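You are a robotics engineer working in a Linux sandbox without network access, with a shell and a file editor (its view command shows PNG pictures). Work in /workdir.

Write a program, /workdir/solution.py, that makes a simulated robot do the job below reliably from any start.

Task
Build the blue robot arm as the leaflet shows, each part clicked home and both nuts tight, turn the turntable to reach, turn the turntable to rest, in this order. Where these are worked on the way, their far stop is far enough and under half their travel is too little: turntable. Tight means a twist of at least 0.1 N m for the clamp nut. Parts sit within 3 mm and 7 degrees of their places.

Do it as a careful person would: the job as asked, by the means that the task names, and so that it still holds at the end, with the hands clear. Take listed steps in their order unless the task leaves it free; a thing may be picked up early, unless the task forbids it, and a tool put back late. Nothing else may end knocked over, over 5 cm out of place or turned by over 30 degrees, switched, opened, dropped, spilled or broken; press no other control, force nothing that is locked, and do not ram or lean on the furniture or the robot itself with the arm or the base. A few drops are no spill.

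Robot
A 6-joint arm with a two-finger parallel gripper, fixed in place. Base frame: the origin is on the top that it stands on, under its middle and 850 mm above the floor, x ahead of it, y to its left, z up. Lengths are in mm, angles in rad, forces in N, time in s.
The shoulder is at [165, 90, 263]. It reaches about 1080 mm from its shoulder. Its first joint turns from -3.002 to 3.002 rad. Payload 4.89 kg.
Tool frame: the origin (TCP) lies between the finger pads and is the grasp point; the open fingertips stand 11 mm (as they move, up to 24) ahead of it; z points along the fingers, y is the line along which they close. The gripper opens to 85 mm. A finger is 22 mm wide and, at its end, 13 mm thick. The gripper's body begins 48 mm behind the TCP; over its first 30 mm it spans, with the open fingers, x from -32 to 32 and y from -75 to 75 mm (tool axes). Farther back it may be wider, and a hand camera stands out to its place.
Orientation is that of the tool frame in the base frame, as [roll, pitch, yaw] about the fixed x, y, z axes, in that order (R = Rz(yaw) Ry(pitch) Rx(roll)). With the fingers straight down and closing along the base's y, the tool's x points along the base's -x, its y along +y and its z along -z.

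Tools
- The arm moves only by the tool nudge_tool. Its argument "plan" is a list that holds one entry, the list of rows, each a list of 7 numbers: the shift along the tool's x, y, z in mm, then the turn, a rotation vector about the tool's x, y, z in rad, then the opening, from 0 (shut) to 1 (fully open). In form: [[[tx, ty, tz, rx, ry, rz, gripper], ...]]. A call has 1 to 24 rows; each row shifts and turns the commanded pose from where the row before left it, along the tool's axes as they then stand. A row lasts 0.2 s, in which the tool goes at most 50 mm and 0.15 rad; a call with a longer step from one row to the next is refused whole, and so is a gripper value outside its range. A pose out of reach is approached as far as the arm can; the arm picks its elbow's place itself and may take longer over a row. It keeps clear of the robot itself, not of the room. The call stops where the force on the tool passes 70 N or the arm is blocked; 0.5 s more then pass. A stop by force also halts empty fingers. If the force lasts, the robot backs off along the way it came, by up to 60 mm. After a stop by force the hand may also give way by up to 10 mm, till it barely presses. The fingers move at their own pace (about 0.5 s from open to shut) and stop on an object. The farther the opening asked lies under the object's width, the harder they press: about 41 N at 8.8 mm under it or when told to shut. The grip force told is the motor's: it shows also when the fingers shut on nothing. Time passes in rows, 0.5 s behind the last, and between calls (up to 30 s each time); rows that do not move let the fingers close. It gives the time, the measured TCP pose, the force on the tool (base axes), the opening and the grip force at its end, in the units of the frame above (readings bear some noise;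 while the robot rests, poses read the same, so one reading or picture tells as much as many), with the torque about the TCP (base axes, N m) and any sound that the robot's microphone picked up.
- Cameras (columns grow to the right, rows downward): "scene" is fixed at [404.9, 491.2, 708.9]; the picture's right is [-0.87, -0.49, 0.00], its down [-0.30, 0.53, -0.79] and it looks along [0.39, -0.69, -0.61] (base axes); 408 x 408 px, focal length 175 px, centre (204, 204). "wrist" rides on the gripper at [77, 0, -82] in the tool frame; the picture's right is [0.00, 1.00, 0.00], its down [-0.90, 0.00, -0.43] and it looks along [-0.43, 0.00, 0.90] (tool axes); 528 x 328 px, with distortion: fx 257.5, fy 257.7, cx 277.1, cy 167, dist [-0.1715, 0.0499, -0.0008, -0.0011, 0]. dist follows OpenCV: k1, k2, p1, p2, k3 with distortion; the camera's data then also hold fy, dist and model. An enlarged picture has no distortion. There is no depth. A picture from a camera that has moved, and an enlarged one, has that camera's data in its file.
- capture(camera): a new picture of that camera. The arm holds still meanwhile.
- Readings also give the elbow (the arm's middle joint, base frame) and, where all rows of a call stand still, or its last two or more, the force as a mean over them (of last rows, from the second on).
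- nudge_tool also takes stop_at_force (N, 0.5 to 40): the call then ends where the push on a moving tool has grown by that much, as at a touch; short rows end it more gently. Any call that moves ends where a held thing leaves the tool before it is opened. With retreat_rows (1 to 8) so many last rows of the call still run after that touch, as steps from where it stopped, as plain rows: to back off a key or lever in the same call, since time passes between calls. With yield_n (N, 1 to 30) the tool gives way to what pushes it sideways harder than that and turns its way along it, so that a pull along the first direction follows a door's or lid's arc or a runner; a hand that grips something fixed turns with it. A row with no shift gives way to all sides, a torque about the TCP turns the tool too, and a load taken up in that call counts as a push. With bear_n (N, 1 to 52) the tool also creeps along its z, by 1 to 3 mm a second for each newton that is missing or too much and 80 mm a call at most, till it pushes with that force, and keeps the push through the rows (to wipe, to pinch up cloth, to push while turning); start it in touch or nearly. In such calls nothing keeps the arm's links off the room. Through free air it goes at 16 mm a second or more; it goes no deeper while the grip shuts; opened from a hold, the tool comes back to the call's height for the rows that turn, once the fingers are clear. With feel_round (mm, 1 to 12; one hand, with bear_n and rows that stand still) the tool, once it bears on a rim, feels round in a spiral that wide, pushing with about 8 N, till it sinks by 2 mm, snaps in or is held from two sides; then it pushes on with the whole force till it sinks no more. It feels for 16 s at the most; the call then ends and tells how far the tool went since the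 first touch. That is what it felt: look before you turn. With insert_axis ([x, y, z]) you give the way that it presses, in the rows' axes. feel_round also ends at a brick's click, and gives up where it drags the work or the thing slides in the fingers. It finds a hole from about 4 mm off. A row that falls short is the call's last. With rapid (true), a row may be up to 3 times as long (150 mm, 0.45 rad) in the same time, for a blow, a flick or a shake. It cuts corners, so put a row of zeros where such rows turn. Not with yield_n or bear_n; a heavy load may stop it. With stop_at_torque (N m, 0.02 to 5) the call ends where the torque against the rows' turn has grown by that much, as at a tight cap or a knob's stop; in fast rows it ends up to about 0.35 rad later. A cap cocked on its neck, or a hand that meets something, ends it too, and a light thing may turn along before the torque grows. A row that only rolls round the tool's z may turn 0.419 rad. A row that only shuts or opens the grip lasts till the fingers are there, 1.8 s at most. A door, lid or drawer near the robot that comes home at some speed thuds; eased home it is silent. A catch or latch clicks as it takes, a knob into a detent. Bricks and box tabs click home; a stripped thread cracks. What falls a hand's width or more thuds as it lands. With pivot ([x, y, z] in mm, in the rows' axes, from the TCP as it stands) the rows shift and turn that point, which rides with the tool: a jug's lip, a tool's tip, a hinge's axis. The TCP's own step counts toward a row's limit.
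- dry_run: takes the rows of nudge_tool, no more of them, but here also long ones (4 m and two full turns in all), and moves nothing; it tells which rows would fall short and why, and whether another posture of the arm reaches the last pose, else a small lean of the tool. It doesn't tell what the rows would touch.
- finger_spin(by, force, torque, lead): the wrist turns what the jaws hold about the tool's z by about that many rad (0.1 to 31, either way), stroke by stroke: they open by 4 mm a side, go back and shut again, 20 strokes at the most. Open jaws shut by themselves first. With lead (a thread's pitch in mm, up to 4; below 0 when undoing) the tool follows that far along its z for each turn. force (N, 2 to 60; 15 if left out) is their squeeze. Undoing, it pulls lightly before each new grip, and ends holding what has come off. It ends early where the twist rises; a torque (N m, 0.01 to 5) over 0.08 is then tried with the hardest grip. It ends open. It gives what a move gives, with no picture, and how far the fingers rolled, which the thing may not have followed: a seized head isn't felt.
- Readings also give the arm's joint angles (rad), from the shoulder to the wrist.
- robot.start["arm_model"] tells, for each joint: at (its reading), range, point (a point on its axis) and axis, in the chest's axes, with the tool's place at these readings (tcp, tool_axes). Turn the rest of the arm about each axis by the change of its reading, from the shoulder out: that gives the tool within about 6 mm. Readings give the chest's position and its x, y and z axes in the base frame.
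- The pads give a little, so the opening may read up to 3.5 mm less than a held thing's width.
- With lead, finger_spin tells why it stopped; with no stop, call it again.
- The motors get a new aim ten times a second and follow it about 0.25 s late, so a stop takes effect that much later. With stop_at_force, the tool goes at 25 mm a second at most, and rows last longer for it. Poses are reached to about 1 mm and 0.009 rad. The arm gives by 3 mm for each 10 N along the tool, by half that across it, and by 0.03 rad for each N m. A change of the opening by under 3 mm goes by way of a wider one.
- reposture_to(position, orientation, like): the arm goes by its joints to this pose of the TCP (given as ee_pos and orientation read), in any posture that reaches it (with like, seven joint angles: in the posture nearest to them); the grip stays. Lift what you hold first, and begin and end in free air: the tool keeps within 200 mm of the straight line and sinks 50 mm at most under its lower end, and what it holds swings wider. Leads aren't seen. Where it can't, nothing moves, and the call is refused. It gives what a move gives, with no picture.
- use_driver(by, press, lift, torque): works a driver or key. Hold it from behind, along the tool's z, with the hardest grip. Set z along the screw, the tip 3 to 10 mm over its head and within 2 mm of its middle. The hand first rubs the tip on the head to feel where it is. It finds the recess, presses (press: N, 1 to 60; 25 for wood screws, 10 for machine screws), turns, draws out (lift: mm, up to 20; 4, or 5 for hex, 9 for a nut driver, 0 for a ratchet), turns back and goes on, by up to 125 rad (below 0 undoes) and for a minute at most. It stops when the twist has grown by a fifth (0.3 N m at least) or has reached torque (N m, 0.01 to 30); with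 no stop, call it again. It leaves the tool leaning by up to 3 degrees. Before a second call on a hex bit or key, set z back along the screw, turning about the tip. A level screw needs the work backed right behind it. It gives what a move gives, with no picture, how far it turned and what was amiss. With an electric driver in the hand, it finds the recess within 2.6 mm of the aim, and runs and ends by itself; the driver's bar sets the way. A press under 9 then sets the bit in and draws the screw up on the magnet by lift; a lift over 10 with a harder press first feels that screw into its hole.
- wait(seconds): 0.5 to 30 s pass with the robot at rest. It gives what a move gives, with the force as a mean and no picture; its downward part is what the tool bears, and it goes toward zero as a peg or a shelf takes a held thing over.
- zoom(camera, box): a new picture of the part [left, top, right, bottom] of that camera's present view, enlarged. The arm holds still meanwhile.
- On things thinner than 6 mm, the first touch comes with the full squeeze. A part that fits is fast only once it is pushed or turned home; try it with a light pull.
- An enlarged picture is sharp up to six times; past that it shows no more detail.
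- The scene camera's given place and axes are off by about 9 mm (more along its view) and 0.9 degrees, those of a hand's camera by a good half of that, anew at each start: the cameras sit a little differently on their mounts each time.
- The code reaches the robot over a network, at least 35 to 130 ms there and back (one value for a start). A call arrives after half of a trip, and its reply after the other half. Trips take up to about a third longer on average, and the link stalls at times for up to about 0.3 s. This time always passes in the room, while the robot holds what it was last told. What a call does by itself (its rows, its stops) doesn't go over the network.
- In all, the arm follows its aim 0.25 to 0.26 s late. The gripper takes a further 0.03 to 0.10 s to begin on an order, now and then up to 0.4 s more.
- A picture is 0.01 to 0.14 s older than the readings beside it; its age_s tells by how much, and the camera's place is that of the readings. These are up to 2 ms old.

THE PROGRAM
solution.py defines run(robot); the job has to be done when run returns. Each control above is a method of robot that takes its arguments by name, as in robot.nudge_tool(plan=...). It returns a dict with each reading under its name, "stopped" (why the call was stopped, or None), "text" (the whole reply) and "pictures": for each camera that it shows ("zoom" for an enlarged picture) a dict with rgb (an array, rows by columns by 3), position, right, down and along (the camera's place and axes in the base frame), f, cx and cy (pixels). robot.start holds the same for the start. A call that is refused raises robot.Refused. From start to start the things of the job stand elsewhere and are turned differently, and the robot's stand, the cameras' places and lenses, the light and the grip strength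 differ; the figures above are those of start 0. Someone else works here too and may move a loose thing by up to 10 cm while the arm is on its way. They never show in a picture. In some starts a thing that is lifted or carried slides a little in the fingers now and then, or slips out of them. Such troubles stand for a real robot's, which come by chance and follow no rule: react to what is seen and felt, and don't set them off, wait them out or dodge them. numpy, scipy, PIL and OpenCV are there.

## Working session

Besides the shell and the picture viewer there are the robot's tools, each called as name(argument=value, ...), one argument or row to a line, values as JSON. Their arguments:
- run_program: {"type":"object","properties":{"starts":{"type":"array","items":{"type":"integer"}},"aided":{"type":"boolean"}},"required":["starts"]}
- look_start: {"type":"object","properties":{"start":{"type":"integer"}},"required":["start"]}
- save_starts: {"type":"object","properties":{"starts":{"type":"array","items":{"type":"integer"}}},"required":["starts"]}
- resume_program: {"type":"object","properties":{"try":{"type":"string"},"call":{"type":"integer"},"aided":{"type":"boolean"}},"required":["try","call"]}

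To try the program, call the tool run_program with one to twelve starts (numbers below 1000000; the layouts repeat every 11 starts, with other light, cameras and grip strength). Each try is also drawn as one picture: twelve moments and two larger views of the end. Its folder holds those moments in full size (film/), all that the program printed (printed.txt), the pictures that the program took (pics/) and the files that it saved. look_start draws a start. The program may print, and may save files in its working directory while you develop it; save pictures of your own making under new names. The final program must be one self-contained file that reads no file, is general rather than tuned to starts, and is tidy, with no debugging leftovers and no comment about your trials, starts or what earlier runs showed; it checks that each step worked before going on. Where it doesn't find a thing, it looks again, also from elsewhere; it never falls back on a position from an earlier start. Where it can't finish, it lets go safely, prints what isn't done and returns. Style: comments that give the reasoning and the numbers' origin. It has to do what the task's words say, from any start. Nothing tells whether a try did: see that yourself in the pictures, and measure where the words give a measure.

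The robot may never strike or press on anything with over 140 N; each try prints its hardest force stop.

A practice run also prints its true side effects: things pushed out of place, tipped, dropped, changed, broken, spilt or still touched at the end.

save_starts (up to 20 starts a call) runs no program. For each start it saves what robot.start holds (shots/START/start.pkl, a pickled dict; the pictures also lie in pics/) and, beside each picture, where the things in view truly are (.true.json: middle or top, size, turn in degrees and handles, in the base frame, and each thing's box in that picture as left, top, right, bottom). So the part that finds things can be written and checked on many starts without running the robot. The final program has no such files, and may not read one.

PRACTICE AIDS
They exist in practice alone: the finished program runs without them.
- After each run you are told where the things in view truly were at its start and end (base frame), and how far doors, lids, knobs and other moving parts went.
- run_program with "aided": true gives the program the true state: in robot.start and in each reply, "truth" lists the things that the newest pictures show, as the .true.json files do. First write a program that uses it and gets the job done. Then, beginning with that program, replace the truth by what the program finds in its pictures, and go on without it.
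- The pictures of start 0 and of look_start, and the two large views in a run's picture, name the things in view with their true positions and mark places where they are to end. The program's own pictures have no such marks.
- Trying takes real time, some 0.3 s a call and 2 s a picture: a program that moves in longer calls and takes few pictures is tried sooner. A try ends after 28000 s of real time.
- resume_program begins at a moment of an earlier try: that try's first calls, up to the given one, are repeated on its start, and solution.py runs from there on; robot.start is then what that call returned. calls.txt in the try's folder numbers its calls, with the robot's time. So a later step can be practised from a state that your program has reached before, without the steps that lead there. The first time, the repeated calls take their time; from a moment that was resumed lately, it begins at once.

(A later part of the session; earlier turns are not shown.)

```bash
cd /workdir && cat src/g_plan.py
```

```text
# ---------------------------------------------------------------- planning
# Choices are made by cost: 1 is a slight drawback, such as a hand that leans by 45 degrees; infinity can't be done.

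ROOM, TIGHT = 12.0, 7.0       # how much wider than a part the fingers open; the lesser where things are close
APPROACH = 30.0               # the hand comes to a grip, and leaves it, along its own axis over this far
HOVER = 12.0                  # a part is brought this far over the mouth of its seat
AGAIN = 5.0                   # the cost of putting a part down to take it anew
STEEPEST = 1.15               # the most that the hand leans at a part on the bench: then its body is about to touch
LINK = 62.0                   # the radius of the wrist's housings, with some to spare


@functools.lru_cache(None)
def swept(width, room=0.0, travel=0.0):
    """The boxes that the hand fills while it opens by room and draws back by travel."""
    shut, opened = hand_boxes(width), hand_boxes(min(FULL, width + room))
    boxes = np.stack([np.minimum(shut[:, 0], opened[:, 0]) - travel * Z, np.maximum(shut[:, 1], opened[:, 1])], 1)
    boxes[4:] += [[-2], [2]]      # only the fingers' ends are known exactly
    return boxes


def box_corners(boxes):
    return boxes[:, list(itertools.product((0, 1), repeat=3)), (0, 1, 2)].reshape(-1, 3)


def nearest(points, boxes):
    """The least distance from points to boxes, up to 20 mm."""
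    points = points[np.all((points > boxes[:, 0].min(0) - 20) & (points < boxes[:, 1].max(0) + 20), axis=1)].astype(np.float32)
    low, high = boxes.astype(np.float32).transpose(1, 2, 0)[..., None]
    outside = np.maximum(np.maximum(low - points.T[:, None], points.T[:, None] - high), 0)
    return np.sqrt(np.square(outside).sum(0).min(initial=400))


def crowding(clearance):
    """The cost of passing this near to something: poses are reached to about 1 mm, and things are seen to 0.5."""
    return np.inf if clearance < 1.5 else 0.15 * max(0.0, 5 - clearance) ** 2


def over_ground(height):
    """The clearance that a height counts as: the ground is known well, and a light touch on it does no harm."""
    return height + 2.3 if height > 1.2 else 0.0


def cheapest(bounds, extra):
    """The index for which bounds[index] + extra(*index) is least, and that sum; extra is dear and never below 0."""
    best, least = None, np.inf
    for flat in np.argsort(bounds, axis=None):
        index = np.unravel_index(flat, bounds.shape)
        if bounds[index] >= least:
            break
        total = bounds[index] + extra(*index)
        if total < least:
            best, least = index, total
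    return best, least


def within_reach(T):
    """This tool pose, leaned out or in no more than the arm needs to reach it."""
    sideways = cross(unit((T[:3, 3] - FIRST_AXIS) * (1, 1, 0)), Z)
    for lean in sorted(np.arange(-0.8, 0.81, 0.1), key=abs):
        leaned = tool_pose(T[:3, 3], apply(pose(turn=lean * sideways), T[:3, 2]), np.clip(roll_of(T), 0.001 - ROLL, ROLL - 0.001))
        if links(leaned) is not None:
            return leaned
    return T


class Space:
    """The free room over the bench, with these parts left out and more (solid, pose) pairs put in.

    Things are taken as points on their skins: all of them within 100 mm of near, a few of them elsewhere.
    """

    def __init__(self, bench, but=(), near=None, more=()):
        self.bench, self.things = bench, bench.things(but) + list(more)
        points = np.vstack([apply(T, solid.skin) for solid, T in self.things])
        points = points[points[:, 2] > bench.ground(points) + 0.5]
        self.points = self.few = points[np.unique(np.floor(points / 6) @ (1, 1e3, 1e6), return_index=True)[1]]
        if near is not None:
            self.points = np.vstack([self.few, points[np.linalg.norm(points - near, axis=1) < 100]])
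        self.tall = self.few[self.few[:, 2] > 45]

    def off_furniture(self, points, radius=0.0):
        """The leaflet leans on its stand right behind the base, before a cabinet: all stays in front of both."""
        _, y, z = apply(inv(self.bench.base), points).T
        return np.all((y + 1.2 * radius < np.minimum(75 + 0.7 * z, 260)) | (z - radius > 450))

    def arm_fits(self, T):
        points = links(T)
        if points is None:
            return False
        points = np.vstack([points, (points[1:] + points[:-1]) / 2])
        return (points[:, 2].min() > LINK + 15 and self.off_furniture(points, LINK)
                and np.square(self.tall[:, None] - points).sum(2).min(initial=np.inf) > LINK ** 2)

    def room_round(self, T, boxes):
        """How far boxes at this pose stay from everything."""
        corners = apply(T, box_corners(boxes))
        over = over_ground((corners[:, 2] - self.bench.ground(corners, spare=2)).min())
        return min(over, nearest(apply(inv(T), self.points), boxes)) if over and self.off_furniture(corners) else 0.0

    def clearance(self, T, boxes):
        """How far the hand, given as boxes, stays from everything at this tool pose (0 where the arm can't be so)."""
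        room = self.room_round(T, boxes)
        return room if room and self.arm_fits(T) else 0.0

    def grip_cost(self, T, width, room, lift):
        """The cost of being at this grip with the fingers open, and of rising from it by lift with them shut."""
        if links(T) is None or links(drawn_back(T, APPROACH)) is None or links(raised(T, lift)) is None:
            return np.inf
        cost = crowding(self.clearance(T, swept(width, room, APPROACH)))
        for height in (0.3 * lift, lift):
            if cost < np.inf and self.clearance(raised(T, height), swept(width)) < 2:
                return np.inf
        return cost + 0.03 * roll_of(T) ** 2

    def spots(self, part):
        """Points on the parts board to put a part down at: the emptiest first, and those in easy reach."""
        spots = apply(self.bench.board, [(x, y, BOARD[2]) for x in range(-200, 201, 20) for y in range(-60, 61, 20)])
        free = np.array([np.linalg.norm((self.few - spot)[:, :2], axis=1).min() for spot in spots])
        far = np.linalg.norm((spots - FIRST_AXIS)[:, :2], axis=1)
        inside = (BOARD[:2] - abs(apply(inv(self.bench.board), spots)[:, :2])).min(1)
        return spots[np.argsort((np.maximum(0, part.solid.reach + 45 - free) / 20) ** 2 + ((far - 630) / 200) ** 2
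                                + (np.maximum(0, part.solid.reach + 25 - inside) / 20) ** 2)]

    def route(self, start, goal, bodies, margin=15):
        """Poses to go by from start to goal: up, across at a safe height and down; None if no way is found.

        bodies are (pose in the tool's frame, boxes) pairs: the hand and what it holds.
        """
        def room(T):
            return min(self.room_round(T @ H, boxes) for H, boxes in bodies) if self.arm_fits(T) else 0.0

        ends = [(T[:3, 3], 0.7 * room(T)) for T in (start, goal)]

        def clear(*stops):
            for A, B in zip(stops, stops[1:]):
                for T in between(A, B, 25, 0.15):
                    # The margin is kept from everything, but for near the ends, which may be closer themselves.
                    wanted = min([margin] + [own + 0.01 * margin * np.linalg.norm(T[:3, 3] - end) for end, own in ends])
                    if room(T) < wanted or links(T) is None:
                        return False
            return True

        def exits(T, height):
            """Ways from an end up to this height: straight, or first out from under whatever is over it."""
            front, inward = -self.bench.base[:3, 1], unit((FIRST_AXIS - T[:3, 3]) * (1, 1, 0))
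            for away in (np.zeros(3), -80 * T[:3, 2], 100 * front + 30 * Z, 200 * front + 30 * Z, 100 * inward + 30 * Z,
                         30 * Z - 100 * inward):
                out = within_reach(shifted(T, away))
                top = within_reach(raised(out, max(0, height - out[2, 3])))
                if clear(T, out, top):
                    yield [out, top]

        hang = max(T[2, 3] - apply(T @ H, box_corners(boxes))[:, 2].min() for T in (start, goal) for H, boxes in bodies)
        low = 90 + hang       # over all loose things, also over those that someone has moved
        if (min(start[2, 3], goal[2, 3]) > low or gap(start, goal)[0] < 40) and clear(start, goal):
            return [goal]
        detour = apply(self.bench.base, (-200, -260, 0))
        for height in sorted({low, max(low, start[2, 3], goal[2, 3]), max(low, 200), 290 + hang}):
            for up, down in itertools.product(*(itertools.islice(exits(T, height), 3) for T in (start, goal))):
                A, B = up[-1], down[-1]
                middle = within_reach(tool_pose(detour + height * Z, A[:3, 2] + B[:3, 2] - Z, (roll_of(A) + roll_of(B)) / 2))
                for via in ([], [middle]):
                    if clear(A, *via, B):
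                        stops = [start] + up + via + down[::-1] + [goal]
                        return [Q for P, Q in zip(stops, stops[1:]) if max(gap(P, Q)) > 0.01]
        return self.route(start, goal, bodies, 7) if margin > 7 else None

    def stance(self, target, distance, rolls, acrosses, unlike=None, aside=0.3):
        """A free tool pose from which the camera sees target, at this distance and one of these rolls and angles
        across the picture. Where there is a choice it looks from 30 degrees off plumb, and unlike another sight line."""
        leans = [np.zeros(3)] + [np.tan(lean) * level(k * np.pi / 4) for lean in (0.15, 0.3, 0.45, 0.6, 0.8) for k in range(8)]
        poses, costs = [], []
        for lean, roll in itertools.product(leans, rolls):
            R = tool_pose(target, -Z - lean, roll)[:3, :3]
            for across in acrosses:
                ray = R @ unit([-np.tan(aside), np.tan(across), 1])
                poses.append(pose(target - distance * ray - R @ CAMERA[:3, 3], R))
                costs.append(4 * lean @ lean + 0.2 * abs(roll) + (len(acrosses) > 1) * ((angle(ray, -Z) - 0.55) / 0.25) ** 2
                             + (0 if unlike is None else (max(0, 0.9 - angle(ray, unlike)) / 0.2) ** 2))
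        blockers = [(solid, T) for solid, T in self.things if apply(T, solid.corners)[:, 2].max() > target[2] + 60]
        spots = target + 20 * np.array([Z, X + Z, Y + Z, Z - X, Z - Y])

        def hindrance(k):
            if self.clearance(poses[k], swept(FULL)) < 18:
                return np.inf
            return 2.0 * hidden(spots, apply(poses[k], CAMERA[:3, 3]), blockers).sum()

        best, _ = cheapest(np.array(costs), hindrance)
        return None if best is None else poses[best[0]]


class Grasps:
    """The ways to hold a part: tool poses in its frame, with their widths and what speaks against them."""

    def __init__(self, part):
        self.part, rows = part, []
        for *spans, axis, turn in (grip + (0.0,) * (5 - len(grip)) for grip in part.grips):
            R, spans = pose(turn=turn * Z)[:3, :3], np.array(spans, float)
            lines = [[spans[k].mean()] if k == axis else np.arange(spans[k, 0] + 0.25, spans[k, 1], 0.5) for k in range(3)]
            face = np.array(list(itertools.product(*lines))) @ R.T
            close, width = R[:, axis], round(np.ptp(spans[axis]), 1)
            for slope in np.arange(24) * np.pi / 12:
                ahead = R @ (np.cos(slope) * np.roll(X, axis + 1) + np.sin(slope) * np.roll(X, axis + 2))
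                rows += self.across_face(face, close, ahead, width)
        self.G, self.width, self.hold, self.push = (np.array(column) for column in zip(*rows))
        self.own_cost = functools.lru_cache(None)(self.own_cost)
        self.failures = np.zeros(len(rows))

    def across_face(self, face, close, ahead, width):
        """The grasps on a face (given as points half a mm apart) with the fingers pointing along ahead."""
        side, centre, rows = cross(close, ahead), face.mean(0), []
        turns = [axes(ahead, sign * side) for sign in SIDES]
        deep, wide = (face - centre) @ ahead, (face - centre) @ side
        weight = (self.part.weight_at - centre) @ np.column_stack([ahead, side])
        count = max(1, int((wide.max() + 3) / 5))
        for offset in 5.0 * np.arange(-count, count + 1):
            d, w = deep[abs(wide - offset) < 11], wide[abs(wide - offset) < 11]
            for depth in (4.5, 6, 8, 11, 14):
                tip = d.min() + depth
                sure = 0.25 * np.count_nonzero((abs(w - offset) < 9.5) & (d < tip - 1.5))       # mm2, if it is 1.5 mm off
                if sure < 10 or tip > d.max() + 3.5:
                    continue
                touch = np.array([d[d < tip], w[d < tip]])
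                middle = touch.mean(1)
                spread = np.sqrt(touch.var(1).sum())          # friction resists a twist in proportion to this
                hold = ((2.5 / spread) ** 2 + 40 / sure + np.square((weight - middle) / 12 / spread).sum()
                        + ((middle[1] - offset) / 12) ** 2 + (depth / 30) ** 2)
                lever = np.hypot(*(centre + middle[0] * ahead + middle[1] * side)[:2])      # it goes home along its own z axis
                push = (lever / 2.5 / spread) ** 2
                if self.part.threaded and (ahead[2] > -0.999 or offset):
                    push = np.inf                             # the wrist has to spin it about that axis
                rows += [(pose(centre + side * offset + ahead * (tip - fingertip(width)), R), width, hold, push) for R in turns]
        return rows

    def own_cost(self, g):
        """The cost of the part's other features being in the hand's way."""
        points = apply(inv(self.G[g]), self.part.solid.skin)
        boxes, beside = swept(self.width[g], ROOM, APPROACH), abs(points[:, 1]) > self.width[g] / 2 + 0.7
        return crowding(min(nearest(points[beside], boxes[:4]), nearest(points[::3], boxes[4:])))

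    def slant(self, R, steepest):
        """For each of the part's symmetries and each grasp: the cost of the hand's lean if the part is turned so."""
        ups = np.array([R[2, :3] @ S[:3, :3] for S in self.part.symmetries])
        lean = np.arccos(np.clip(-ups @ self.G[:, :3, 2].T, -1, 1))
        return np.where(lean < steepest, (lean / 0.8) ** 2, np.inf)

    def headroom(self, R):
        """For each of the part's symmetries and each grasp: how far the open hand's lowest point is over the part's."""
        ups = np.array([R[2, :3] @ S[:3, :3] for S in self.part.symmetries])
        heights = np.einsum("si,gij->sgj", ups, self.G[:, :3])
        over = heights[..., 3] - (self.part.solid.corners @ ups.T).min(0)[:, None]
        for width in set(self.width):
            over[:, self.width == width] += (heights[:, self.width == width, :3] @ box_corners(swept(width, ROOM)).T).min(2)
        return over

    def taking(self, R):
        """For each grasp: the cost of using it on the part lying so on an empty, level surface."""
        return (self.slant(R, STEEPEST) + np.vectorize(lambda height: crowding(over_ground(height)))(self.headroom(R))).min(0)

    def leaving(self, R):
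        """For each of the part's symmetries and each grasp: how far over the ground the part has to be let go in this
        attitude, for the hand to stay clear of it, and the cost."""
        drop = np.maximum(0, 2 - self.headroom(R))
        return drop, self.slant(R, STEEPEST) + np.where(drop < 12, drop / 2, np.inf)

    def releases(self):
        """The ways to put the part down, as (the number of a resting attitude, the attitude that it is let go in, the
        cost for each grasp). Let go on a corner it topples, so it can be turned farther than the hand can lean."""
        part, ways = self.part, []
        for rest, (R, steady) in enumerate(zip(part.rests, part.steadiness)):
            for tilt, k in [(0, 0), *itertools.product((0.3, 0.6, 0.9, 1.15, 1.35), range(8))]:
                tilted, farther = (pose(turn=a * level(k * np.pi / 4))[:3, :3] @ R for a in (tilt, tilt + 0.15))
                if not tilt or (part.falls_to(tilted[2], R) and part.falls_to(farther[2], R)):
                    fall = np.subtract(*(((part.weight_at - part.solid.corners) @ A[2]).max() for A in (tilted, R)))
                    risk = (0.35 / steady) ** 2 * (1 + fall / 3) + (tilt > 0) + 2 * tilt
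                    ways.append((rest, tilted, self.leaving(tilted)[1].min(0) + risk))
        return ways

    def spurn(self, g):
        """Makes a grasp that has failed, and those like it, dearer: by twice as much each time."""
        alike = (self.width == self.width[g]) & (self.G[:, :3, 2] @ self.G[g, :3, 2] > 0.95)
        self.hold = self.hold + 1.5 * alike * 2 ** self.failures
        self.failures += alike


# The grasp's number, the part's pose that it goes with, how much wider the fingers open, whether it leads straight
# to the seat, how far askew it comes, and the cost of the whole way to the seat.
Step = collections.namedtuple("Step", "g T room straight twist cost")


class Planner:
    """Finds how to get a part to its seat: in one go, or by putting it down in between, turned or within better reach."""

    def __init__(self, bench, part, more=(), gone=()):
        self.bench, self.part, self.grasps = bench, part, part.grasps
        self.seat = bench.seat_of(part)
        self.here, self.there = (Space(bench, [part, *gone], apply(T, part.solid.centre), more) for T in (part.T, self.seat))
        self.seat_slant = self.grasps.slant(self.seat, 1.65)
        self.seat_bound = self.seat_slant.min(0) + self.grasps.push
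        self.at_seat = functools.lru_cache(None)(self.at_seat)

    def at_seat(self, g):
        """The seat's pose (of those that look alike) that suits this grasp, and the cost beyond seat_bound."""
        G, width, seats = self.grasps.G[g], self.grasps.width[g], [self.seat @ S for S in self.part.symmetries]
        best, cost = cheapest(self.seat_slant[:, g] - np.nan_to_num(self.seat_slant[:, g].min(), posinf=0),
                              lambda s: self.there.grip_cost(seats[s] @ G, width, TIGHT, self.part.depth + HOVER))
        return (None if best is None else seats[best[0]]), cost

    def at_rest(self, space, T, g):
        """How wide the fingers open for this grasp on the part lying at T, and the cost."""
        G, width = self.grasps.G[g], self.grasps.width[g]
        cost = space.grip_cost(T @ G, width, ROOM, 35)
        tight = 0.7 + space.grip_cost(T @ G, width, TIGHT, 35) if cost > 0.7 else np.inf
        return (ROOM, cost) if cost <= tight else (TIGHT, tight)

    def by_parking(self, onward):
        """For each grasp: the cost of putting the part down from it and going on, given that of going on from each rest."""
        return AGAIN + np.min([cost + onward[rest] for rest, _, cost in self.grasps.releases], axis=0)

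    def onward(self):
        """For each resting attitude: the cost of the best way on to the seat, and its first grasp."""
        grasps = self.grasps
        takings = [grasps.taking(R) + grasps.hold for R in self.part.rests]
        ways = [cheapest(cost + self.seat_bound,
                         lambda g: np.inf if grasps.own_cost(g) == np.inf else grasps.own_cost(g) + self.at_seat(g)[1])
                for cost in takings]
        for _ in range(2):
            later = self.by_parking([cost for _, cost in ways])
            ways = [min(way, cheapest(cost + later, grasps.own_cost), key=lambda way: way[1]) for way, cost in zip(ways, takings)]
        return [cost for _, cost in ways], [index and index[0] for index, _ in ways]

    def first_step(self, straight=True, twist=0.0):
        """The best way to begin, or None; unless straight is allowed it is one that puts the part down again.

        With a twist the fingers come that much askew, so that they turn the part where it lies as they shut.
        """
        grasps = self.grasps
        bounds = grasps.slant(self.part.T, STEEPEST) + grasps.hold

        @functools.lru_cache(None)
        def taking(s, g):
            if grasps.own_cost(g) == np.inf:
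                return None, None, np.inf
            T = self.part.T @ self.part.symmetries[s]
            T, room, cost = self.twisting(T, g, twist) if twist else (T, *self.at_rest(self.here, T, g))
            return T, room, cost + grasps.own_cost(g)

        best, cost = None, np.inf
        if straight:
            best, cost = cheapest(bounds + self.seat_bound, lambda s, g: taking(s, g)[2] if taking(s, g)[2] == np.inf
                                  else taking(s, g)[2] + self.at_seat(g)[1])
        if cost > AGAIN + 2:
            other, longer = cheapest(bounds + self.by_parking(self.onward[0]), lambda s, g: taking(s, g)[2])
            if longer < cost:
                best, cost, straight = other, longer, False
        return best and Step(best[1], *taking(*best)[:2], straight, twist, cost)

    def twisting(self, T, g, twist):
        """For a grasp that comes askew: the pose into which it turns the part, how wide it opens, and the cost."""
        G, width, skin = self.grasps.G[g], self.grasps.width[g], self.part.solid.skin[::3]
        turned = about(apply(T @ G, Z * (fingertip(width) - 4)), twist * Z) @ T
        room = round(ROOM + 24 * np.tan(abs(twist)) + width * (1 / np.cos(twist) - 1))
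        cost = self.here.grip_cost(turned @ G, width, room, 10) if width + room < FULL else np.inf
        if cost < np.inf:
            points = apply(turned, skin)
            if (nearest(apply(inv(turned @ G) @ T, skin), swept(width + room, 0, APPROACH)) < 2
                    or np.any(points[:, 2] < self.bench.ground(points) - 1.5) or self.bench.taken(points, self.part)):
                cost = np.inf
        return turned, room, cost

    def parking(self, g, H):
        """Where on the parts board to put down the part, held by grasp g at H in the tool's frame, so that it can be
        taken on from there, even once the whole arm is built: its pose as it is let go, and as it will lie then.
        None if there is no such place."""
        bench, part, grasps = self.bench, self.part, self.grasps
        onward, following = self.onward
        space = Space(bench, [part], more=bench.to_come(part))
        spots, corners = space.spots(part)[:40], part.solid.corners
        turns = [pose(turn=Z * k * np.pi / 6)[:3, :3] for k in range(12)]
        for rest, tilted, costs in sorted(grasps.releases, key=lambda way: way[2][g] + onward[way[0]])[:6]:
            if costs[g] + onward[rest] == np.inf:
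                break
            R, G = part.rests[rest], grasps.G[following[rest]]
            drops, costs = (values[:, g] for values in grasps.leaving(tilted))
            S = part.symmetries[costs.argmin()]
            again = min(part.symmetries, key=lambda S: (R[2] @ (S @ G)[:3, :3]) @ Z + abs((R[2] @ (S @ G)[:3, :3]) @ Y))
            foot = corners[(corners @ tilted[2]).argmin()]

            def poses(i, k):
                lying = bench.laid(part, turns[k] @ R, spots[i])
                return pose((*apply(lying, foot)[:2], BOARD[2] + drops[costs.argmin()]), turns[k] @ tilted) @ pose(-foot) @ S, lying

            def trouble(i, k):
                leaving, lying = poses(i, k)
                if (np.any(abs(apply(inv(bench.board) @ lying, corners)[:, :2]) > np.subtract(BOARD[:2], 6))
                        or min(nearest(apply(inv(T), space.few), part.solid.boxes) for T in (leaving, lying)) < 14):
                    return np.inf
                cost = space.grip_cost(leaving @ inv(H), grasps.width[g], ROOM, 35)
                return cost if cost == np.inf else cost + self.at_rest(space, lying @ again, following[rest])[1]

            best, _ = cheapest(np.add.outer(0.3 * np.arange(len(spots)), np.zeros(len(turns))), trouble)
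            if best:
                return poses(*best)
        return None
```

```bash
cd /workdir && cat src/e_arm.py; cat x_log.py
```

```text
# ---------------------------------------------------------------- the robot
# Link lengths and ranges are those of robot.start["arm_model"]; the hand's sizes are those given for it,
# filled in from enlarged pictures of it.

FIRST_AXIS = np.array([60.0, 0.0, 263.0])       # where the first joint's axis meets the shoulder's
UPPER, LOWER, SIDE, WRIST, TOOL = 425.0, 392.0, 134.0, 100.0, 242.0
STRETCH = UPPER + LOWER - 5                     # the elbow stays a little bent, or it moves badly
ROLL = 3.0                                      # the last joint ends at 3.05
FULL = 85.0                                     # the widest opening
CAMERA = pose((77.0, 0.0, -81.3), axes((-0.43, 0.0, 0.903), Y))


def wrist_of(position, z):
    """For a TCP and a tool axis: the wrist's middle, and the arm plane's outward and sideways directions."""
    middle = position - TOOL * z
    d = middle - FIRST_AXIS
    turn = heading(d) - np.arcsin(min(1.0, SIDE / np.hypot(d[0], d[1])))
    return middle, level(turn), level(turn + np.pi / 2)


def roll_of(T):
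    """The last joint's angle at a tool pose."""
    z = T[:3, 2]
    zero = unit(cross(wrist_of(T[:3, 3], z)[2], z))
    return np.arctan2(z @ cross(zero, T[:3, 0]), zero @ T[:3, 0])


def tool_pose(position, z, roll):
    z = unit(z)
    zero = cross(wrist_of(position, z)[2], z)
    return pose(position, axes(z, zero)) @ pose(turn=Z * roll)


def links(T):
    """Points down the middle of the wrist and the lower arm at a tool pose, or None if it is out of reach."""
    z = T[:3, 2]
    middle, outward, sideways = wrist_of(T[:3, 3], z)
    link = middle - WRIST * unit(cross(z, sideways))
    r, h = (link - FIRST_AXIS) @ outward, link[2] - FIRST_AXIS[2]
    d = np.hypot(r, h)
    if not 200 < d < STRETCH or r < 120 or abs(z @ sideways) > 0.93 or abs(roll_of(T)) > ROLL:
        return None
    if heading(outward) < -1.8 or h < -105 or np.hypot(*(T[:2, 3] - FIRST_AXIS[:2])) < 230:      # it would meet its own body
        return None
    lean = np.arctan2(r, h) - np.arccos((UPPER ** 2 + d ** 2 - LOWER ** 2) / (2 * UPPER * d))
    elbow = FIRST_AXIS + UPPER * (np.sin(lean) * outward + np.cos(lean) * Z)
    end = link - SIDE * sideways
    return np.array([T[:3, 3] - 150 * z, middle, link, end, 0.7 * end + 0.3 * elbow, 0.4 * end + 0.6 * elbow])


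def between(A, B, step=45.0, turn=0.13):
    """Poses from A to B: straight for the TCP, and rolling the way that the last joint allows."""
    far, tilt = np.linalg.norm(B[:3, 3] - A[:3, 3]), angle(A[:3, 2], B[:3, 2])
    first, last = roll_of(A), roll_of(B)
    count = max(1, int(max(far / step, np.hypot(tilt, last - first) / turn)))
    while True:
        poses = [tool_pose(A[:3, 3] + t * (B[:3, 3] - A[:3, 3]), A[:3, 2] + t * (B[:3, 2] - A[:3, 2]),
                           first + t * (last - first)) for t in np.arange(1, count + 1) / count]
        gaps = np.array([gap(P, Q) for P, Q in zip([A] + poses, poses)])
        if np.all(gaps <= (step, turn)):
            return poses
        count += 1


def fingertip(width):
    """How far the fingertips stand ahead of the TCP: they swing on 57.5 mm links, from 11 mm (open) to 24."""
    return np.sqrt(57.5 ** 2 - (width / 2 - 5.7) ** 2) - 33.3


def hand_boxes(width):
    """The hand as boxes in the tool frame, as rows of lower and upper corners: first the fingers, then the body."""
    tip, w = fingertip(width), width / 2
    half = [[-11, w, tip - 38, 11, w + 7, tip],                       # pad
            [-8, w + 7, tip - 38, 8, w + 13.5, tip - 1],              # finger
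            [-14, w + 2, tip - 58, 14, w + 17, tip - 33],             # its joint
            [-9, w + 15, tip - 60, 9, w + 33, tip - 42],              # its heel
            [-20, 5, -85, 20, w + 10, tip - 52],                      # its link
            [-14, 55, -95, 14, 77, -32]]                              # the outer coupler
    other = [[a, -e, c, d, -b, f] for a, b, c, d, e, f in half]
    body = [[-30, -42, -108, 30, 42, -48], [-18, -75, -100, 18, 75, -62],        # palm, cranks
            [-38, -38, -160, 38, 38, -104], [-59, -18, -128, -32, 18, -85],      # neck, plug
            [62, -16, -124, 100, 16, -86], [35, -8, -132, 70, 8, -105]]          # camera, its bracket
    return np.array([b for pair in zip(half, other) for b in pair] + body, float).reshape(-1, 2, 3)


def hand_solid(width):
    """The fingers, as far as they hide things from the hand's camera."""
    return Solid([box(*b.T, "hand") for b in hand_boxes(width)[:10]], spacing=50)


class Setback(Exception):
    """A step did not work out, and may be tried anew; the message says what was seen or felt."""


class Stuck(Exception):
    """The job cannot be finished; the message says why."""


class Robot:
    """The robot's calls, in terms of poses."""

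    def __init__(self, robot):
        self.robot = robot
        self.aim = FULL                   # the opening that is asked for
        self.mount = np.eye(4)            # the camera's true pose in its told one
        self.white = np.full(3, 200.0)    # how the white bench reads in the hand's camera
        self.heard = []
        self.note(robot.start)
        self.lens = robot.start["pictures"]["wrist"]

    def note(self, reply):
        self.T = pose(reply["ee_pos"], Rotation.from_euler("xyz", reply["orientation"]).as_matrix())
        self.width = reply["width"]
        self.force = np.array(reply["wrist_force"], float)
        self.torque = np.array(reply["ft_torque"], float)
        self.stopped = reply["stopped"] or ("out of reach" if "out of reach" in reply["text"] else None)
        return self.listen(reply)

    def listen(self, reply):
        self.heard += [line for line in reply["text"].splitlines() if line.startswith("heard")]
        return reply

    def has_heard(self, sound):
        """Whether this sound has come since it was last asked for."""
        came = any(sound in line for line in self.heard)
        self.heard = [line.replace(sound, "") for line in self.heard]
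        return came

    def call(self, name, **arguments):
        return self.note(getattr(self.robot, name)(**arguments))

    def send(self, poses, start=None, **options):
        """One call whose rows go through these tool poses."""
        rows, last = [], self.T if start is None else start
        for T in poses:
            step = inv(last) @ T
            rows.append([*map(float, step[:3, 3]), *map(float, rotvec(step)), float(np.clip(self.aim / FULL, 0, 1))])
            last = T
        return self.call("nudge_tool", plan=[rows], **options)

    def follow(self, poses, **options):
        """Goes through the poses; tells whether it got to the end without a stop."""
        for i in range(0, len(poses), 24):
            self.send(poses[i:i + 24], **options)
            if self.stopped:
                return False
        return True

    def move(self, *goals, step=45.0, turn=0.13, **options):
        poses = []
        for A, B in zip((self.T,) + goals, goals):
            poses += between(A, B, step, turn)
        return self.follow(poses, **options)

    def settle(self, goal, point=(0, 0, 0), within=(0.3, 0.004)):
        """A pose is reached to about 1 mm only, but it is read to 0.1 mm: corrects till this point is on it."""
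        for _ in range(5):
            if np.all(np.less(gap(self.T, goal, point), within)):
                break
            if not self.move(goal):
                break
        return gap(self.T, goal, point)

    def open(self, width):
        self.aim = width
        self.send([self.T])

    def look(self, point, size, balance=False):
        """An enlarged picture about size mm high with this point in its middle, as far as the camera sees it."""
        lens = self.lens
        self.call("wait", seconds=0.5)        # a picture is older than the pose told with it, so the arm must be still
        local = apply(inv(self.T @ CAMERA @ self.mount), point)
        flat = local[:2] / local[2]
        r2 = min(flat @ flat, 1.5)
        middle = np.array([lens["cx"], lens["cy"]]) + lens["f"] * flat * (1 + lens["dist"][0] * r2 + lens["dist"][1] * r2 ** 2)
        whole = np.array(lens["rgb"].shape[1::-1], float)
        half = whole / 2 * np.clip(size * lens["f"] / local[2] / whole[1], 1 / 6, 1)
        middle = np.clip(middle, half, whole - half)
        reply = self.listen(self.robot.zoom(camera="wrist", box=[float(v) for v in (*(middle - half), *(middle + half))]))
        picture = reply["pictures"]["zoom"]
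        if balance:
            self.white = white_of(picture["rgb"])
        view = View(picture, self.mount, self.white)
        view.hand = hand_solid(self.width), self.T
        return view




# ======== dev logging
import time,pickle,os,traceback
np.set_printoptions(suppress=True,precision=1,linewidth=250)
LOGF=open('log.txt','w',buffering=1); T00=time.time(); JOB=[None]; NV=[0]; NOW=[0]; DRIFT=[0]
def L(*a): print('%4.0f'%(NOW[0]),*a,file=LOGF)
def show(T): return '%s%s'%(T[:3,3],Rotation.from_matrix(T[:3,:3]).as_euler('xyz',degrees=True))
def wrapm(cls,name,before=None,after=None):
    f=getattr(cls,name)
    def g(self,*a,**k):
        c=before(self,*a,**k) if before else None
        r=f(self,*a,**k)
        if after: after(self,r,c,*a,**k)
        return r
    setattr(cls,name,g)
def overlay(view,items,tag):
    im=(255*np.clip(view.rgb[...,::-1]*.85,0,1)**.6).astype(np.uint8).copy()
    for solid,T in items:
        e=Edges(solid,T,view,1,[i for i in items if i[0] is not solid],500)
        if len(e.points):
            for p,s in zip(view.project(apply(T,e.points))[0],e.support(T)): cv2.circle(im,tuple(int(k) for k in p*16),12,(0,255,255) if s>.3 else (255,0,255),-1,cv2.LINE_AA,4)
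    NV[0]+=1; cv2.putText(im,'%d %s'%(NV[0],tag),(3,14),0,.5,(0,0,255),1); cv2.imwrite('o%03d.jpg'%NV[0],im); return 'o%d'%NV[0]
STD=('time','ee_pos','orientation','wrist_force','ft_torque','width','grasp_force','joint angles','elbow',"joints allow a turn about the tool's z of",'chest position','chest axes')
def a_call(s,r,c,name,**k):
    extra=[l[:110].replace('the force on the tool changed by as much as was asked','force').split('; the commanded')[0] for l in r['text'].split('\n') if l.split(':')[0] not in STD and l and not l.startswith('mean force')]
    j=JOB[0]; NOW[0]=r['time']
    if name=='wait': DRIFT[0]=gap(c,s.T)[0]
    if extra or 'bear_n' in k:
        L('    ',name[:6],{a:b for a,b in k.items() if a in('bear_n','stop_at_force')},('h=%.1f'%j.height() if j.held else s.T[:3,3]),'F',s.force,'w%.1f'%s.width,extra)
wrapm(Robot,'call',before=lambda s,*a,**k:s.T,after=a_call)
wrapm(Job,'calibrate',after=lambda s,r,c,*a:L('calibrated',r,show(s.bench.base),s.arm.mount[:3,3],rotvec(s.arm.mount)*1000))
wrapm(Job,'handle',before=lambda s,p,straight=True:L('==',p.name,'' if straight else 'ASIDE','rt %.0f cpu %.0f'%(time.time()-T00,time.process_time())))
wrapm(Bench,'search',after=lambda s,r,c,parts,views,*a:L('  search',len(views),{p.name[:9]:round(float(v),2) for p,v in r.items()}))
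wrapm(Bench,'examine',before=lambda s,p,v:p.T,after=lambda s,r,c,p,v:L('  examine %.2f'%r[1],show(r[0]),'moved %.1f %.2f'%gap(c,r[0],p.solid.centre),[overlay(w,[(p.solid,r[0])],p.name) for w in v]))
wrapm(Bench,'track',before=lambda s,*a,**k:s.turntable,after=lambda s,r,c,v,*a,**k:L('  track %.2f'%r,show(inv(c)@s.turntable),'angle %.1f'%np.degrees(s.turned),[overlay(w,list(zip(s.built(),(s.base,s.turntable)))+([(JOB[0].held.solid,JOB[0].arm.T@JOB[0].H)] if JOB[0].held else []),'track') for w in v]))
def a_sits(s,r,c,p,v,*a):
    seat=s.seat_of(p); bl=s.things(but=[p]); T,sup=fit(p.solid,seat,v,(2,1),bl,(.5,.5,.1,.01,.01,.01)); F,o=fit(p.solid,seat,v,(5,2.5,1),bl,(2,2,3,.1,.1,.1))
    L('  sits',p.name,r,'%.2f %.2f'%(sup,o),show(inv(seat)@F),[overlay(w,[(p.solid,T)],'sits') for w in v] if not r or len(v)==1 else '')
wrapm(Bench,'sits',after=a_sits)
def b_take(s,p,st,v):
    gr=p.grasps; G=gr.G[st.g]; T=st.T@G; w=gr.width[st.g]
    L('  take w%.1f+%d tip%s dir%s lean %.0f roll %.1f cost %.1f'%(w,st.room,apply(G,Z*fingertip(w)).round(0),G[:3,2]+0,np.degrees(angle(T[:3,2],-Z)),roll_of(T),st.cost),'seat' if st.straight else 'PARK','twist %.2f'%st.twist if st.twist else '')
wrapm(Job,'take',before=b_take,after=lambda s,r,c,p,st,v:L('  holds w%.1f'%s.arm.width,show(s.H@p.grasps.G[st.g])))
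def a_regard(s,r,c,view):
    p=s.held; sup=lambda H:borne_out([Edges(p.solid,s.arm.T@H,view,1,(),400)],s.arm.T@H)
    pads=pose(Z*(fingertip(s.arm.width)-4)); D=inv(pads)@s.H@inv(c)@pads
    L('  regard %.2f %.2f drift %.1f'%(sup(c),sup(s.H),DRIFT[0]),show(D),'SLIP' if max(np.divide(gap(D,np.eye(4)),(1.5,.06)))>1 else '')
wrapm(Job,'regard',before=lambda s,v:s.H,after=a_regard)
wrapm(Planner,'parking',after=lambda s,r,c,g,H:L('  parking',*([show(T) for T in r] if r else ['NONE'])))
wrapm(Job,'press_home',after=lambda s,r,c:L('  home',r,show(inv(s.bench.seat_of(s.held))@s.arm.T@s.H)))
wrapm(Job,'turn_to',after=lambda s,r,c,g:L('turned',r,'%.1f'%np.degrees(s.bench.turned)))
def dump(j,name): pickle.dump(dict(base=j.bench.base,turntable=j.bench.turntable,board=j.bench.board,parts=[(p.T,p.seated) for p in j.bench.parts],T=j.arm.T,H=j.H,held=j.held and j.held.name,width=j.arm.width),open(name,'wb'))
_init=Setback.__init__
def _si(s,*a): _init(s,*a); L('  SETBACK',*a); dump(JOB[0],'state%04d.pkl'%NOW[0])
Setback.__init__=_si
def run(robot):
    job=JOB[0]=Job(robot)
    try: job.do()
    except (Stuck,Setback,robot.Refused) as t: print('Giving up',t); L('GIVING UP',traceback.format_exc())
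    except Exception: print('CRASH',traceback.format_exc()[-600:]); L('CRASH',traceback.format_exc()); return
    job.finish(); L('END rt %.0f cpu %.0f'%(time.time()-T00,time.process_time()))
```

```bash
cd /workdir && cat x_nut.py; ls runs | tail -30; cat runs/023_start11/log.txt | tail -40 | cut -c1-260
```

```text
def screw_on(self):
    arm = self.arm
    touched = not arm.move(raised(arm.T, 1.5 - self.height()), step=1.5, stop_at_force=3)
    part=self.held; L('grip',arm.robot.wait(seconds=.5)['grasp_force'])
    part.T, self.held = arm.T @ self.H, None
    seat=self.bench.seat_of(part)[:3,3]; low=seat+part.grasps.G[self.grip][2,3]*Z
    def tr(tag):
        r=arm.robot.capture(camera='wrist')
        L('  TRUE',tag,[{k:v for k,v in t.items() if k not in('box','size','name')} for t in r['truth'] if 'nut' in t['name'] and t['centre'][2]>60])
    def own(tq,step,n=20,**k):
        arm.aim=25; arm.move(tool_pose(low,-Z,-2),turn=.14); arm.open(0); T0=arm.T
        r=arm.send([arm.T@pose(turn=Z*step*k) for k in range(1,n+1)],stop_at_torque=tq); s=arm.stopped
        arm.open(25); tr('own %.2f %.2f %s'%(tq,step,bool(s)))
    def top(F,tq,step,n=12):
        arm.aim=25; arm.move(tool_pose(low+14*Z,-Z,-2),turn=.14); arm.open(0)
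        arm.move(raised(arm.T,-9),step=1.5,stop_at_force=3); z=arm.T[2,3]-fingertip(0)-seat[2]
        r=arm.send([arm.T]*2+[arm.T@pose(turn=Z*step*k) for k in range(1,n+1)],stop_at_torque=tq,bear_n=F); s=arm.stopped; f=arm.force
        arm.move(raised(arm.T,25),step=10); tr('top %d %.2f %.2f z%.1f %s %s'%(F,tq,step,z,s,f))
    for by in (31,12,12,12):
        r=arm.call("finger_spin", by=by, force=15, torque=.06, lead=PITCH)
        if 'stopped' in r['text']: break
    tr('0.06')
    own(.08,.02); own(.1,.02); own(.1,.05); own(.12,.02)
    if arm.robot.wait(seconds=.5)['time'] and WEAK():
        own(.3,.1,10); own(.3,.4,8); own(.3,.4,8)
        arm.call("finger_spin", by=6, force=60, torque=.2); tr('spin')
    else:
        own(.15,.02)
    top(20,.15,.05); top(30,.2,.05); top(40,.2,.05); top(50,.25,.05)
    own(.3,.05)
    return True
def WEAK(): return float([l for l in open('log.txt') if ' grip ' in l][0].split()[-1])<35
Job.screw_on=screw_on
def do(self):
    self.find_base(); self.bring_base_near(); self.find_board(); self.find_parts()
    for n in ('clamp bar','left clamp nut'):
        p=self.bench.named(n)
        for k in range(3):
            if not p.seated:
                try: self.handle(p)
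                except Setback: self.recover()
Job.do=do
Job.finish=lambda s:None
014_start8
014_start9
015_start0
015_start4
015_start9
016_start0
017_start0
018_start1
018_start2
018_start3
018_start4
018_start5
018_start6
018_start7
018_start8
019_start0
020_start1
021_start10
021_start11
021_start12
021_start13
021_start16
021_start17
021_start19
021_start9
022_start11
022_start3
022_start7
023_start11
023_start3
 148 == left clamp nut  rt 209 cpu 75
 156   examine 0.62 [541.4   4.7   8. ][-0.1 -0.   6.5] moved 0.6 0.02 ['o5', 'o6']
 156   take w16.7+12 tip[0. 0. 5.] dir[ 0.  0. -1.] lean 0 roll -0.1 cost 2.6 seat 
 172   holds w16.8 [ 0.1  0.  -0.4][ 0.  -0.3  0. ]
 178   regard 0.49 0.55 drift 0.1 [-0.1 -0.2 -0. ][-0.1  0.6  0. ] 
 178   track 0.65 [ 0. -0.  0.][ 0.   0.  -0.1] angle -0.3 ['o7']
 185      nudge_ {'stop_at_force': 3} h=5.1 F [-0.1 -0.3  0. ] w16.5 ['stopped in row 6: force']
 185 grip 20.7
 246      finger {} [835.  221.2 128.1] F [-0.3  0.1  0. ] w25.9 ['fingers rolled: 18.151', 'strokes: 7']
 291      finger {} [834.9 220.9 125.5] F [-0.1  0.6  0.1] w25.9 ['fingers rolled: 12.008', 'strokes: 5']
 332      finger {} [834.6 221.4 124.3] F [ 0.1 -0.6  0.2] w25.9 ['fingers rolled: 7.487', 'strokes: 5', 'stopped: the twist at the wrist rose to the torque asked for']
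 332   TRUE 0.06 [{'centre': [834.0, 221.0, 104.0], 'yaw': 64.0, 'tilt': 0, 'foot_top_z': [97.0, 110.0]}]
 341      nudge_ {} [835.1 220.4 124.9] F [-0.4 -0.3 -0.4] w16.5 ['stopped in row 14: the torque grew by the amount asked']
 342   TRUE own 0.08 0.02 True [{'centre': [834.0, 221.0, 104.0], 'yaw': 63.0, 'tilt': 0, 'foot_top_z': [97.0, 110.0]}]
 349      nudge_ {} [834.8 220.8 125.1] F [-1.  -1.6 -0.6] w16.4 ['stopped in row 15: the torque grew by the amount asked']
 350   TRUE own 0.10 0.02 True [{'centre': [834.0, 221.0, 104.0], 'yaw': 62.0, 'tilt': 0, 'foot_top_z': [97.0, 110.0]}]
 355      nudge_ {} [834.9 220.9 125.6] F [0.3 0.5 0. ] w16.6 ['stopped in row 7: the torque grew by the amount asked']
 356   TRUE own 0.10 0.05 True [{'centre': [835.0, 221.0, 104.0], 'yaw': 61.0, 'tilt': 0, 'foot_top_z': [97.0, 110.0]}]
 364      nudge_ {} [834.9 220.6 124.6] F [ 0.1 -0.5  0.1] w17.0 ['stopped in row 20: the torque grew by the amount asked']
 365   TRUE own 0.12 0.02 True [{'centre': [835.0, 221.0, 104.0], 'yaw': 59.0, 'tilt': 0, 'foot_top_z': [97.0, 110.0]}]
 372   TRUE own 0.30 0.10 False [{'centre': [835.0, 221.0, 104.0], 'yaw': 54.0, 'tilt': 0, 'foot_top_z': [97.0, 110.0]}]
 378   TRUE own 0.30 0.40 False [{'centre': [834.0, 221.0, 104.0], 'yaw': 51.0, 'tilt': 0, 'foot_top_z': [97.0, 110.0]}]
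 388   TRUE own 0.30 0.40 False [{'centre': [834.0, 221.0, 104.0], 'yaw': 51.0, 'tilt': 0, 'foot_top_z': [97.0, 110.0]}]
 419      finger {} [834.4 221.9 125.1] F [-0.6  0.2  0.5] w26.2 ['fingers rolled: 6.004', 'strokes: 3']
 419   TRUE spin [{'centre': [834.0, 222.0, 104.0], 'yaw': 49.0, 'tilt': 0, 'foot_top_z': [97.0, 110.0]}]
 427      nudge_ {'stop_at_force': 3} [835.  220.6 134.1] F [0.6 0.6 1.6] w0.2 ['stopped in row 6: force']
 430      nudge_ {'bear_n': 20} [835.8 219.5 134.1] F [-0.3 -1.   4. ] w0.2 ['stopped in row 10: the torque grew by the amount asked']
 432   TRUE top 20 0.15 0.05 z13.6 stopped in row 10: the torque grew by the amount asked; the commanded pose is now the measured one [-0.3 -1.   4. ] [{'centre': [834.0, 222.0, 104.0], 'yaw': 49.0, 'tilt': 0, 'foot_top_z': [97.0, 110.0]}]
 436      nudge_ {'stop_at_force': 3} [836.4 221.4 134. ] F [0.  0.9 1.8] w0.0 ['stopped in row 5: force']
 438      nudge_ {'bear_n': 30} [837.  220.2 133.9] F [-0.8 -0.8  3.5] w0.0 ['stopped in row 8: the torque grew by the amount asked']
 440   TRUE top 30 0.20 0.05 z13.5 stopped in row 8: the torque grew by the amount asked; the commanded pose is now the measured one [-0.8 -0.8  3.5] [{'centre': [834.0, 222.0, 104.0], 'yaw': 49.0, 'tilt': 0, 'foot_top_z': [97.0, 110.0]}]
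 444      nudge_ {'stop_at_force': 3} [835.9 221.  133.7] F [ 0.  -0.6  1.2] w0.0 ['stopped in row 6: force']
 445      nudge_ {'bear_n': 40} [836.1 220.6 133.6] F [-2.3 -1.2  4.5] w0.0 ['stopped in row 5: the torque grew by the amount asked']
 446   TRUE top 40 0.20 0.05 z13.2 stopped in row 5: the torque grew by the amount asked; the commanded pose is now the measured one [-2.3 -1.2  4.5] [{'centre': [834.0, 222.0, 104.0], 'yaw': 49.0, 'tilt': 0, 'foot_top_z': [97.0, 110.0]}]
 450      nudge_ {'stop_at_force': 3} [835.8 221.  134. ] F [ 1.1 -0.3  0.4] w0.0 ['stopped in row 6: force']
 452      nudge_ {'bear_n': 50} [836.3 220.4 133.8] F [-1.8 -0.3  4.8] w0.0 ['stopped in row 5: the torque grew by the amount asked']
 453   TRUE top 50 0.25 0.05 z13.5 stopped in row 5: the torque grew by the amount asked; the commanded pose is now the measured one [-1.8 -0.3  4.8] [{'centre': [834.0, 222.0, 104.0], 'yaw': 49.0, 'tilt': 0, 'foot_top_z': [97.0, 110.0]}]
 462   TRUE own 0.30 0.05 False [{'centre': [834.0, 222.0, 104.0], 'yaw': 48.0, 'tilt': 0, 'foot_top_z': [97.0, 110.0]}]
 466   sits left clamp nut True 0.50 0.51 [-1.3 -0.   0.4][-1.7  1.9 -3.1] ['o8']
 466 END rt 531 cpu 82
```

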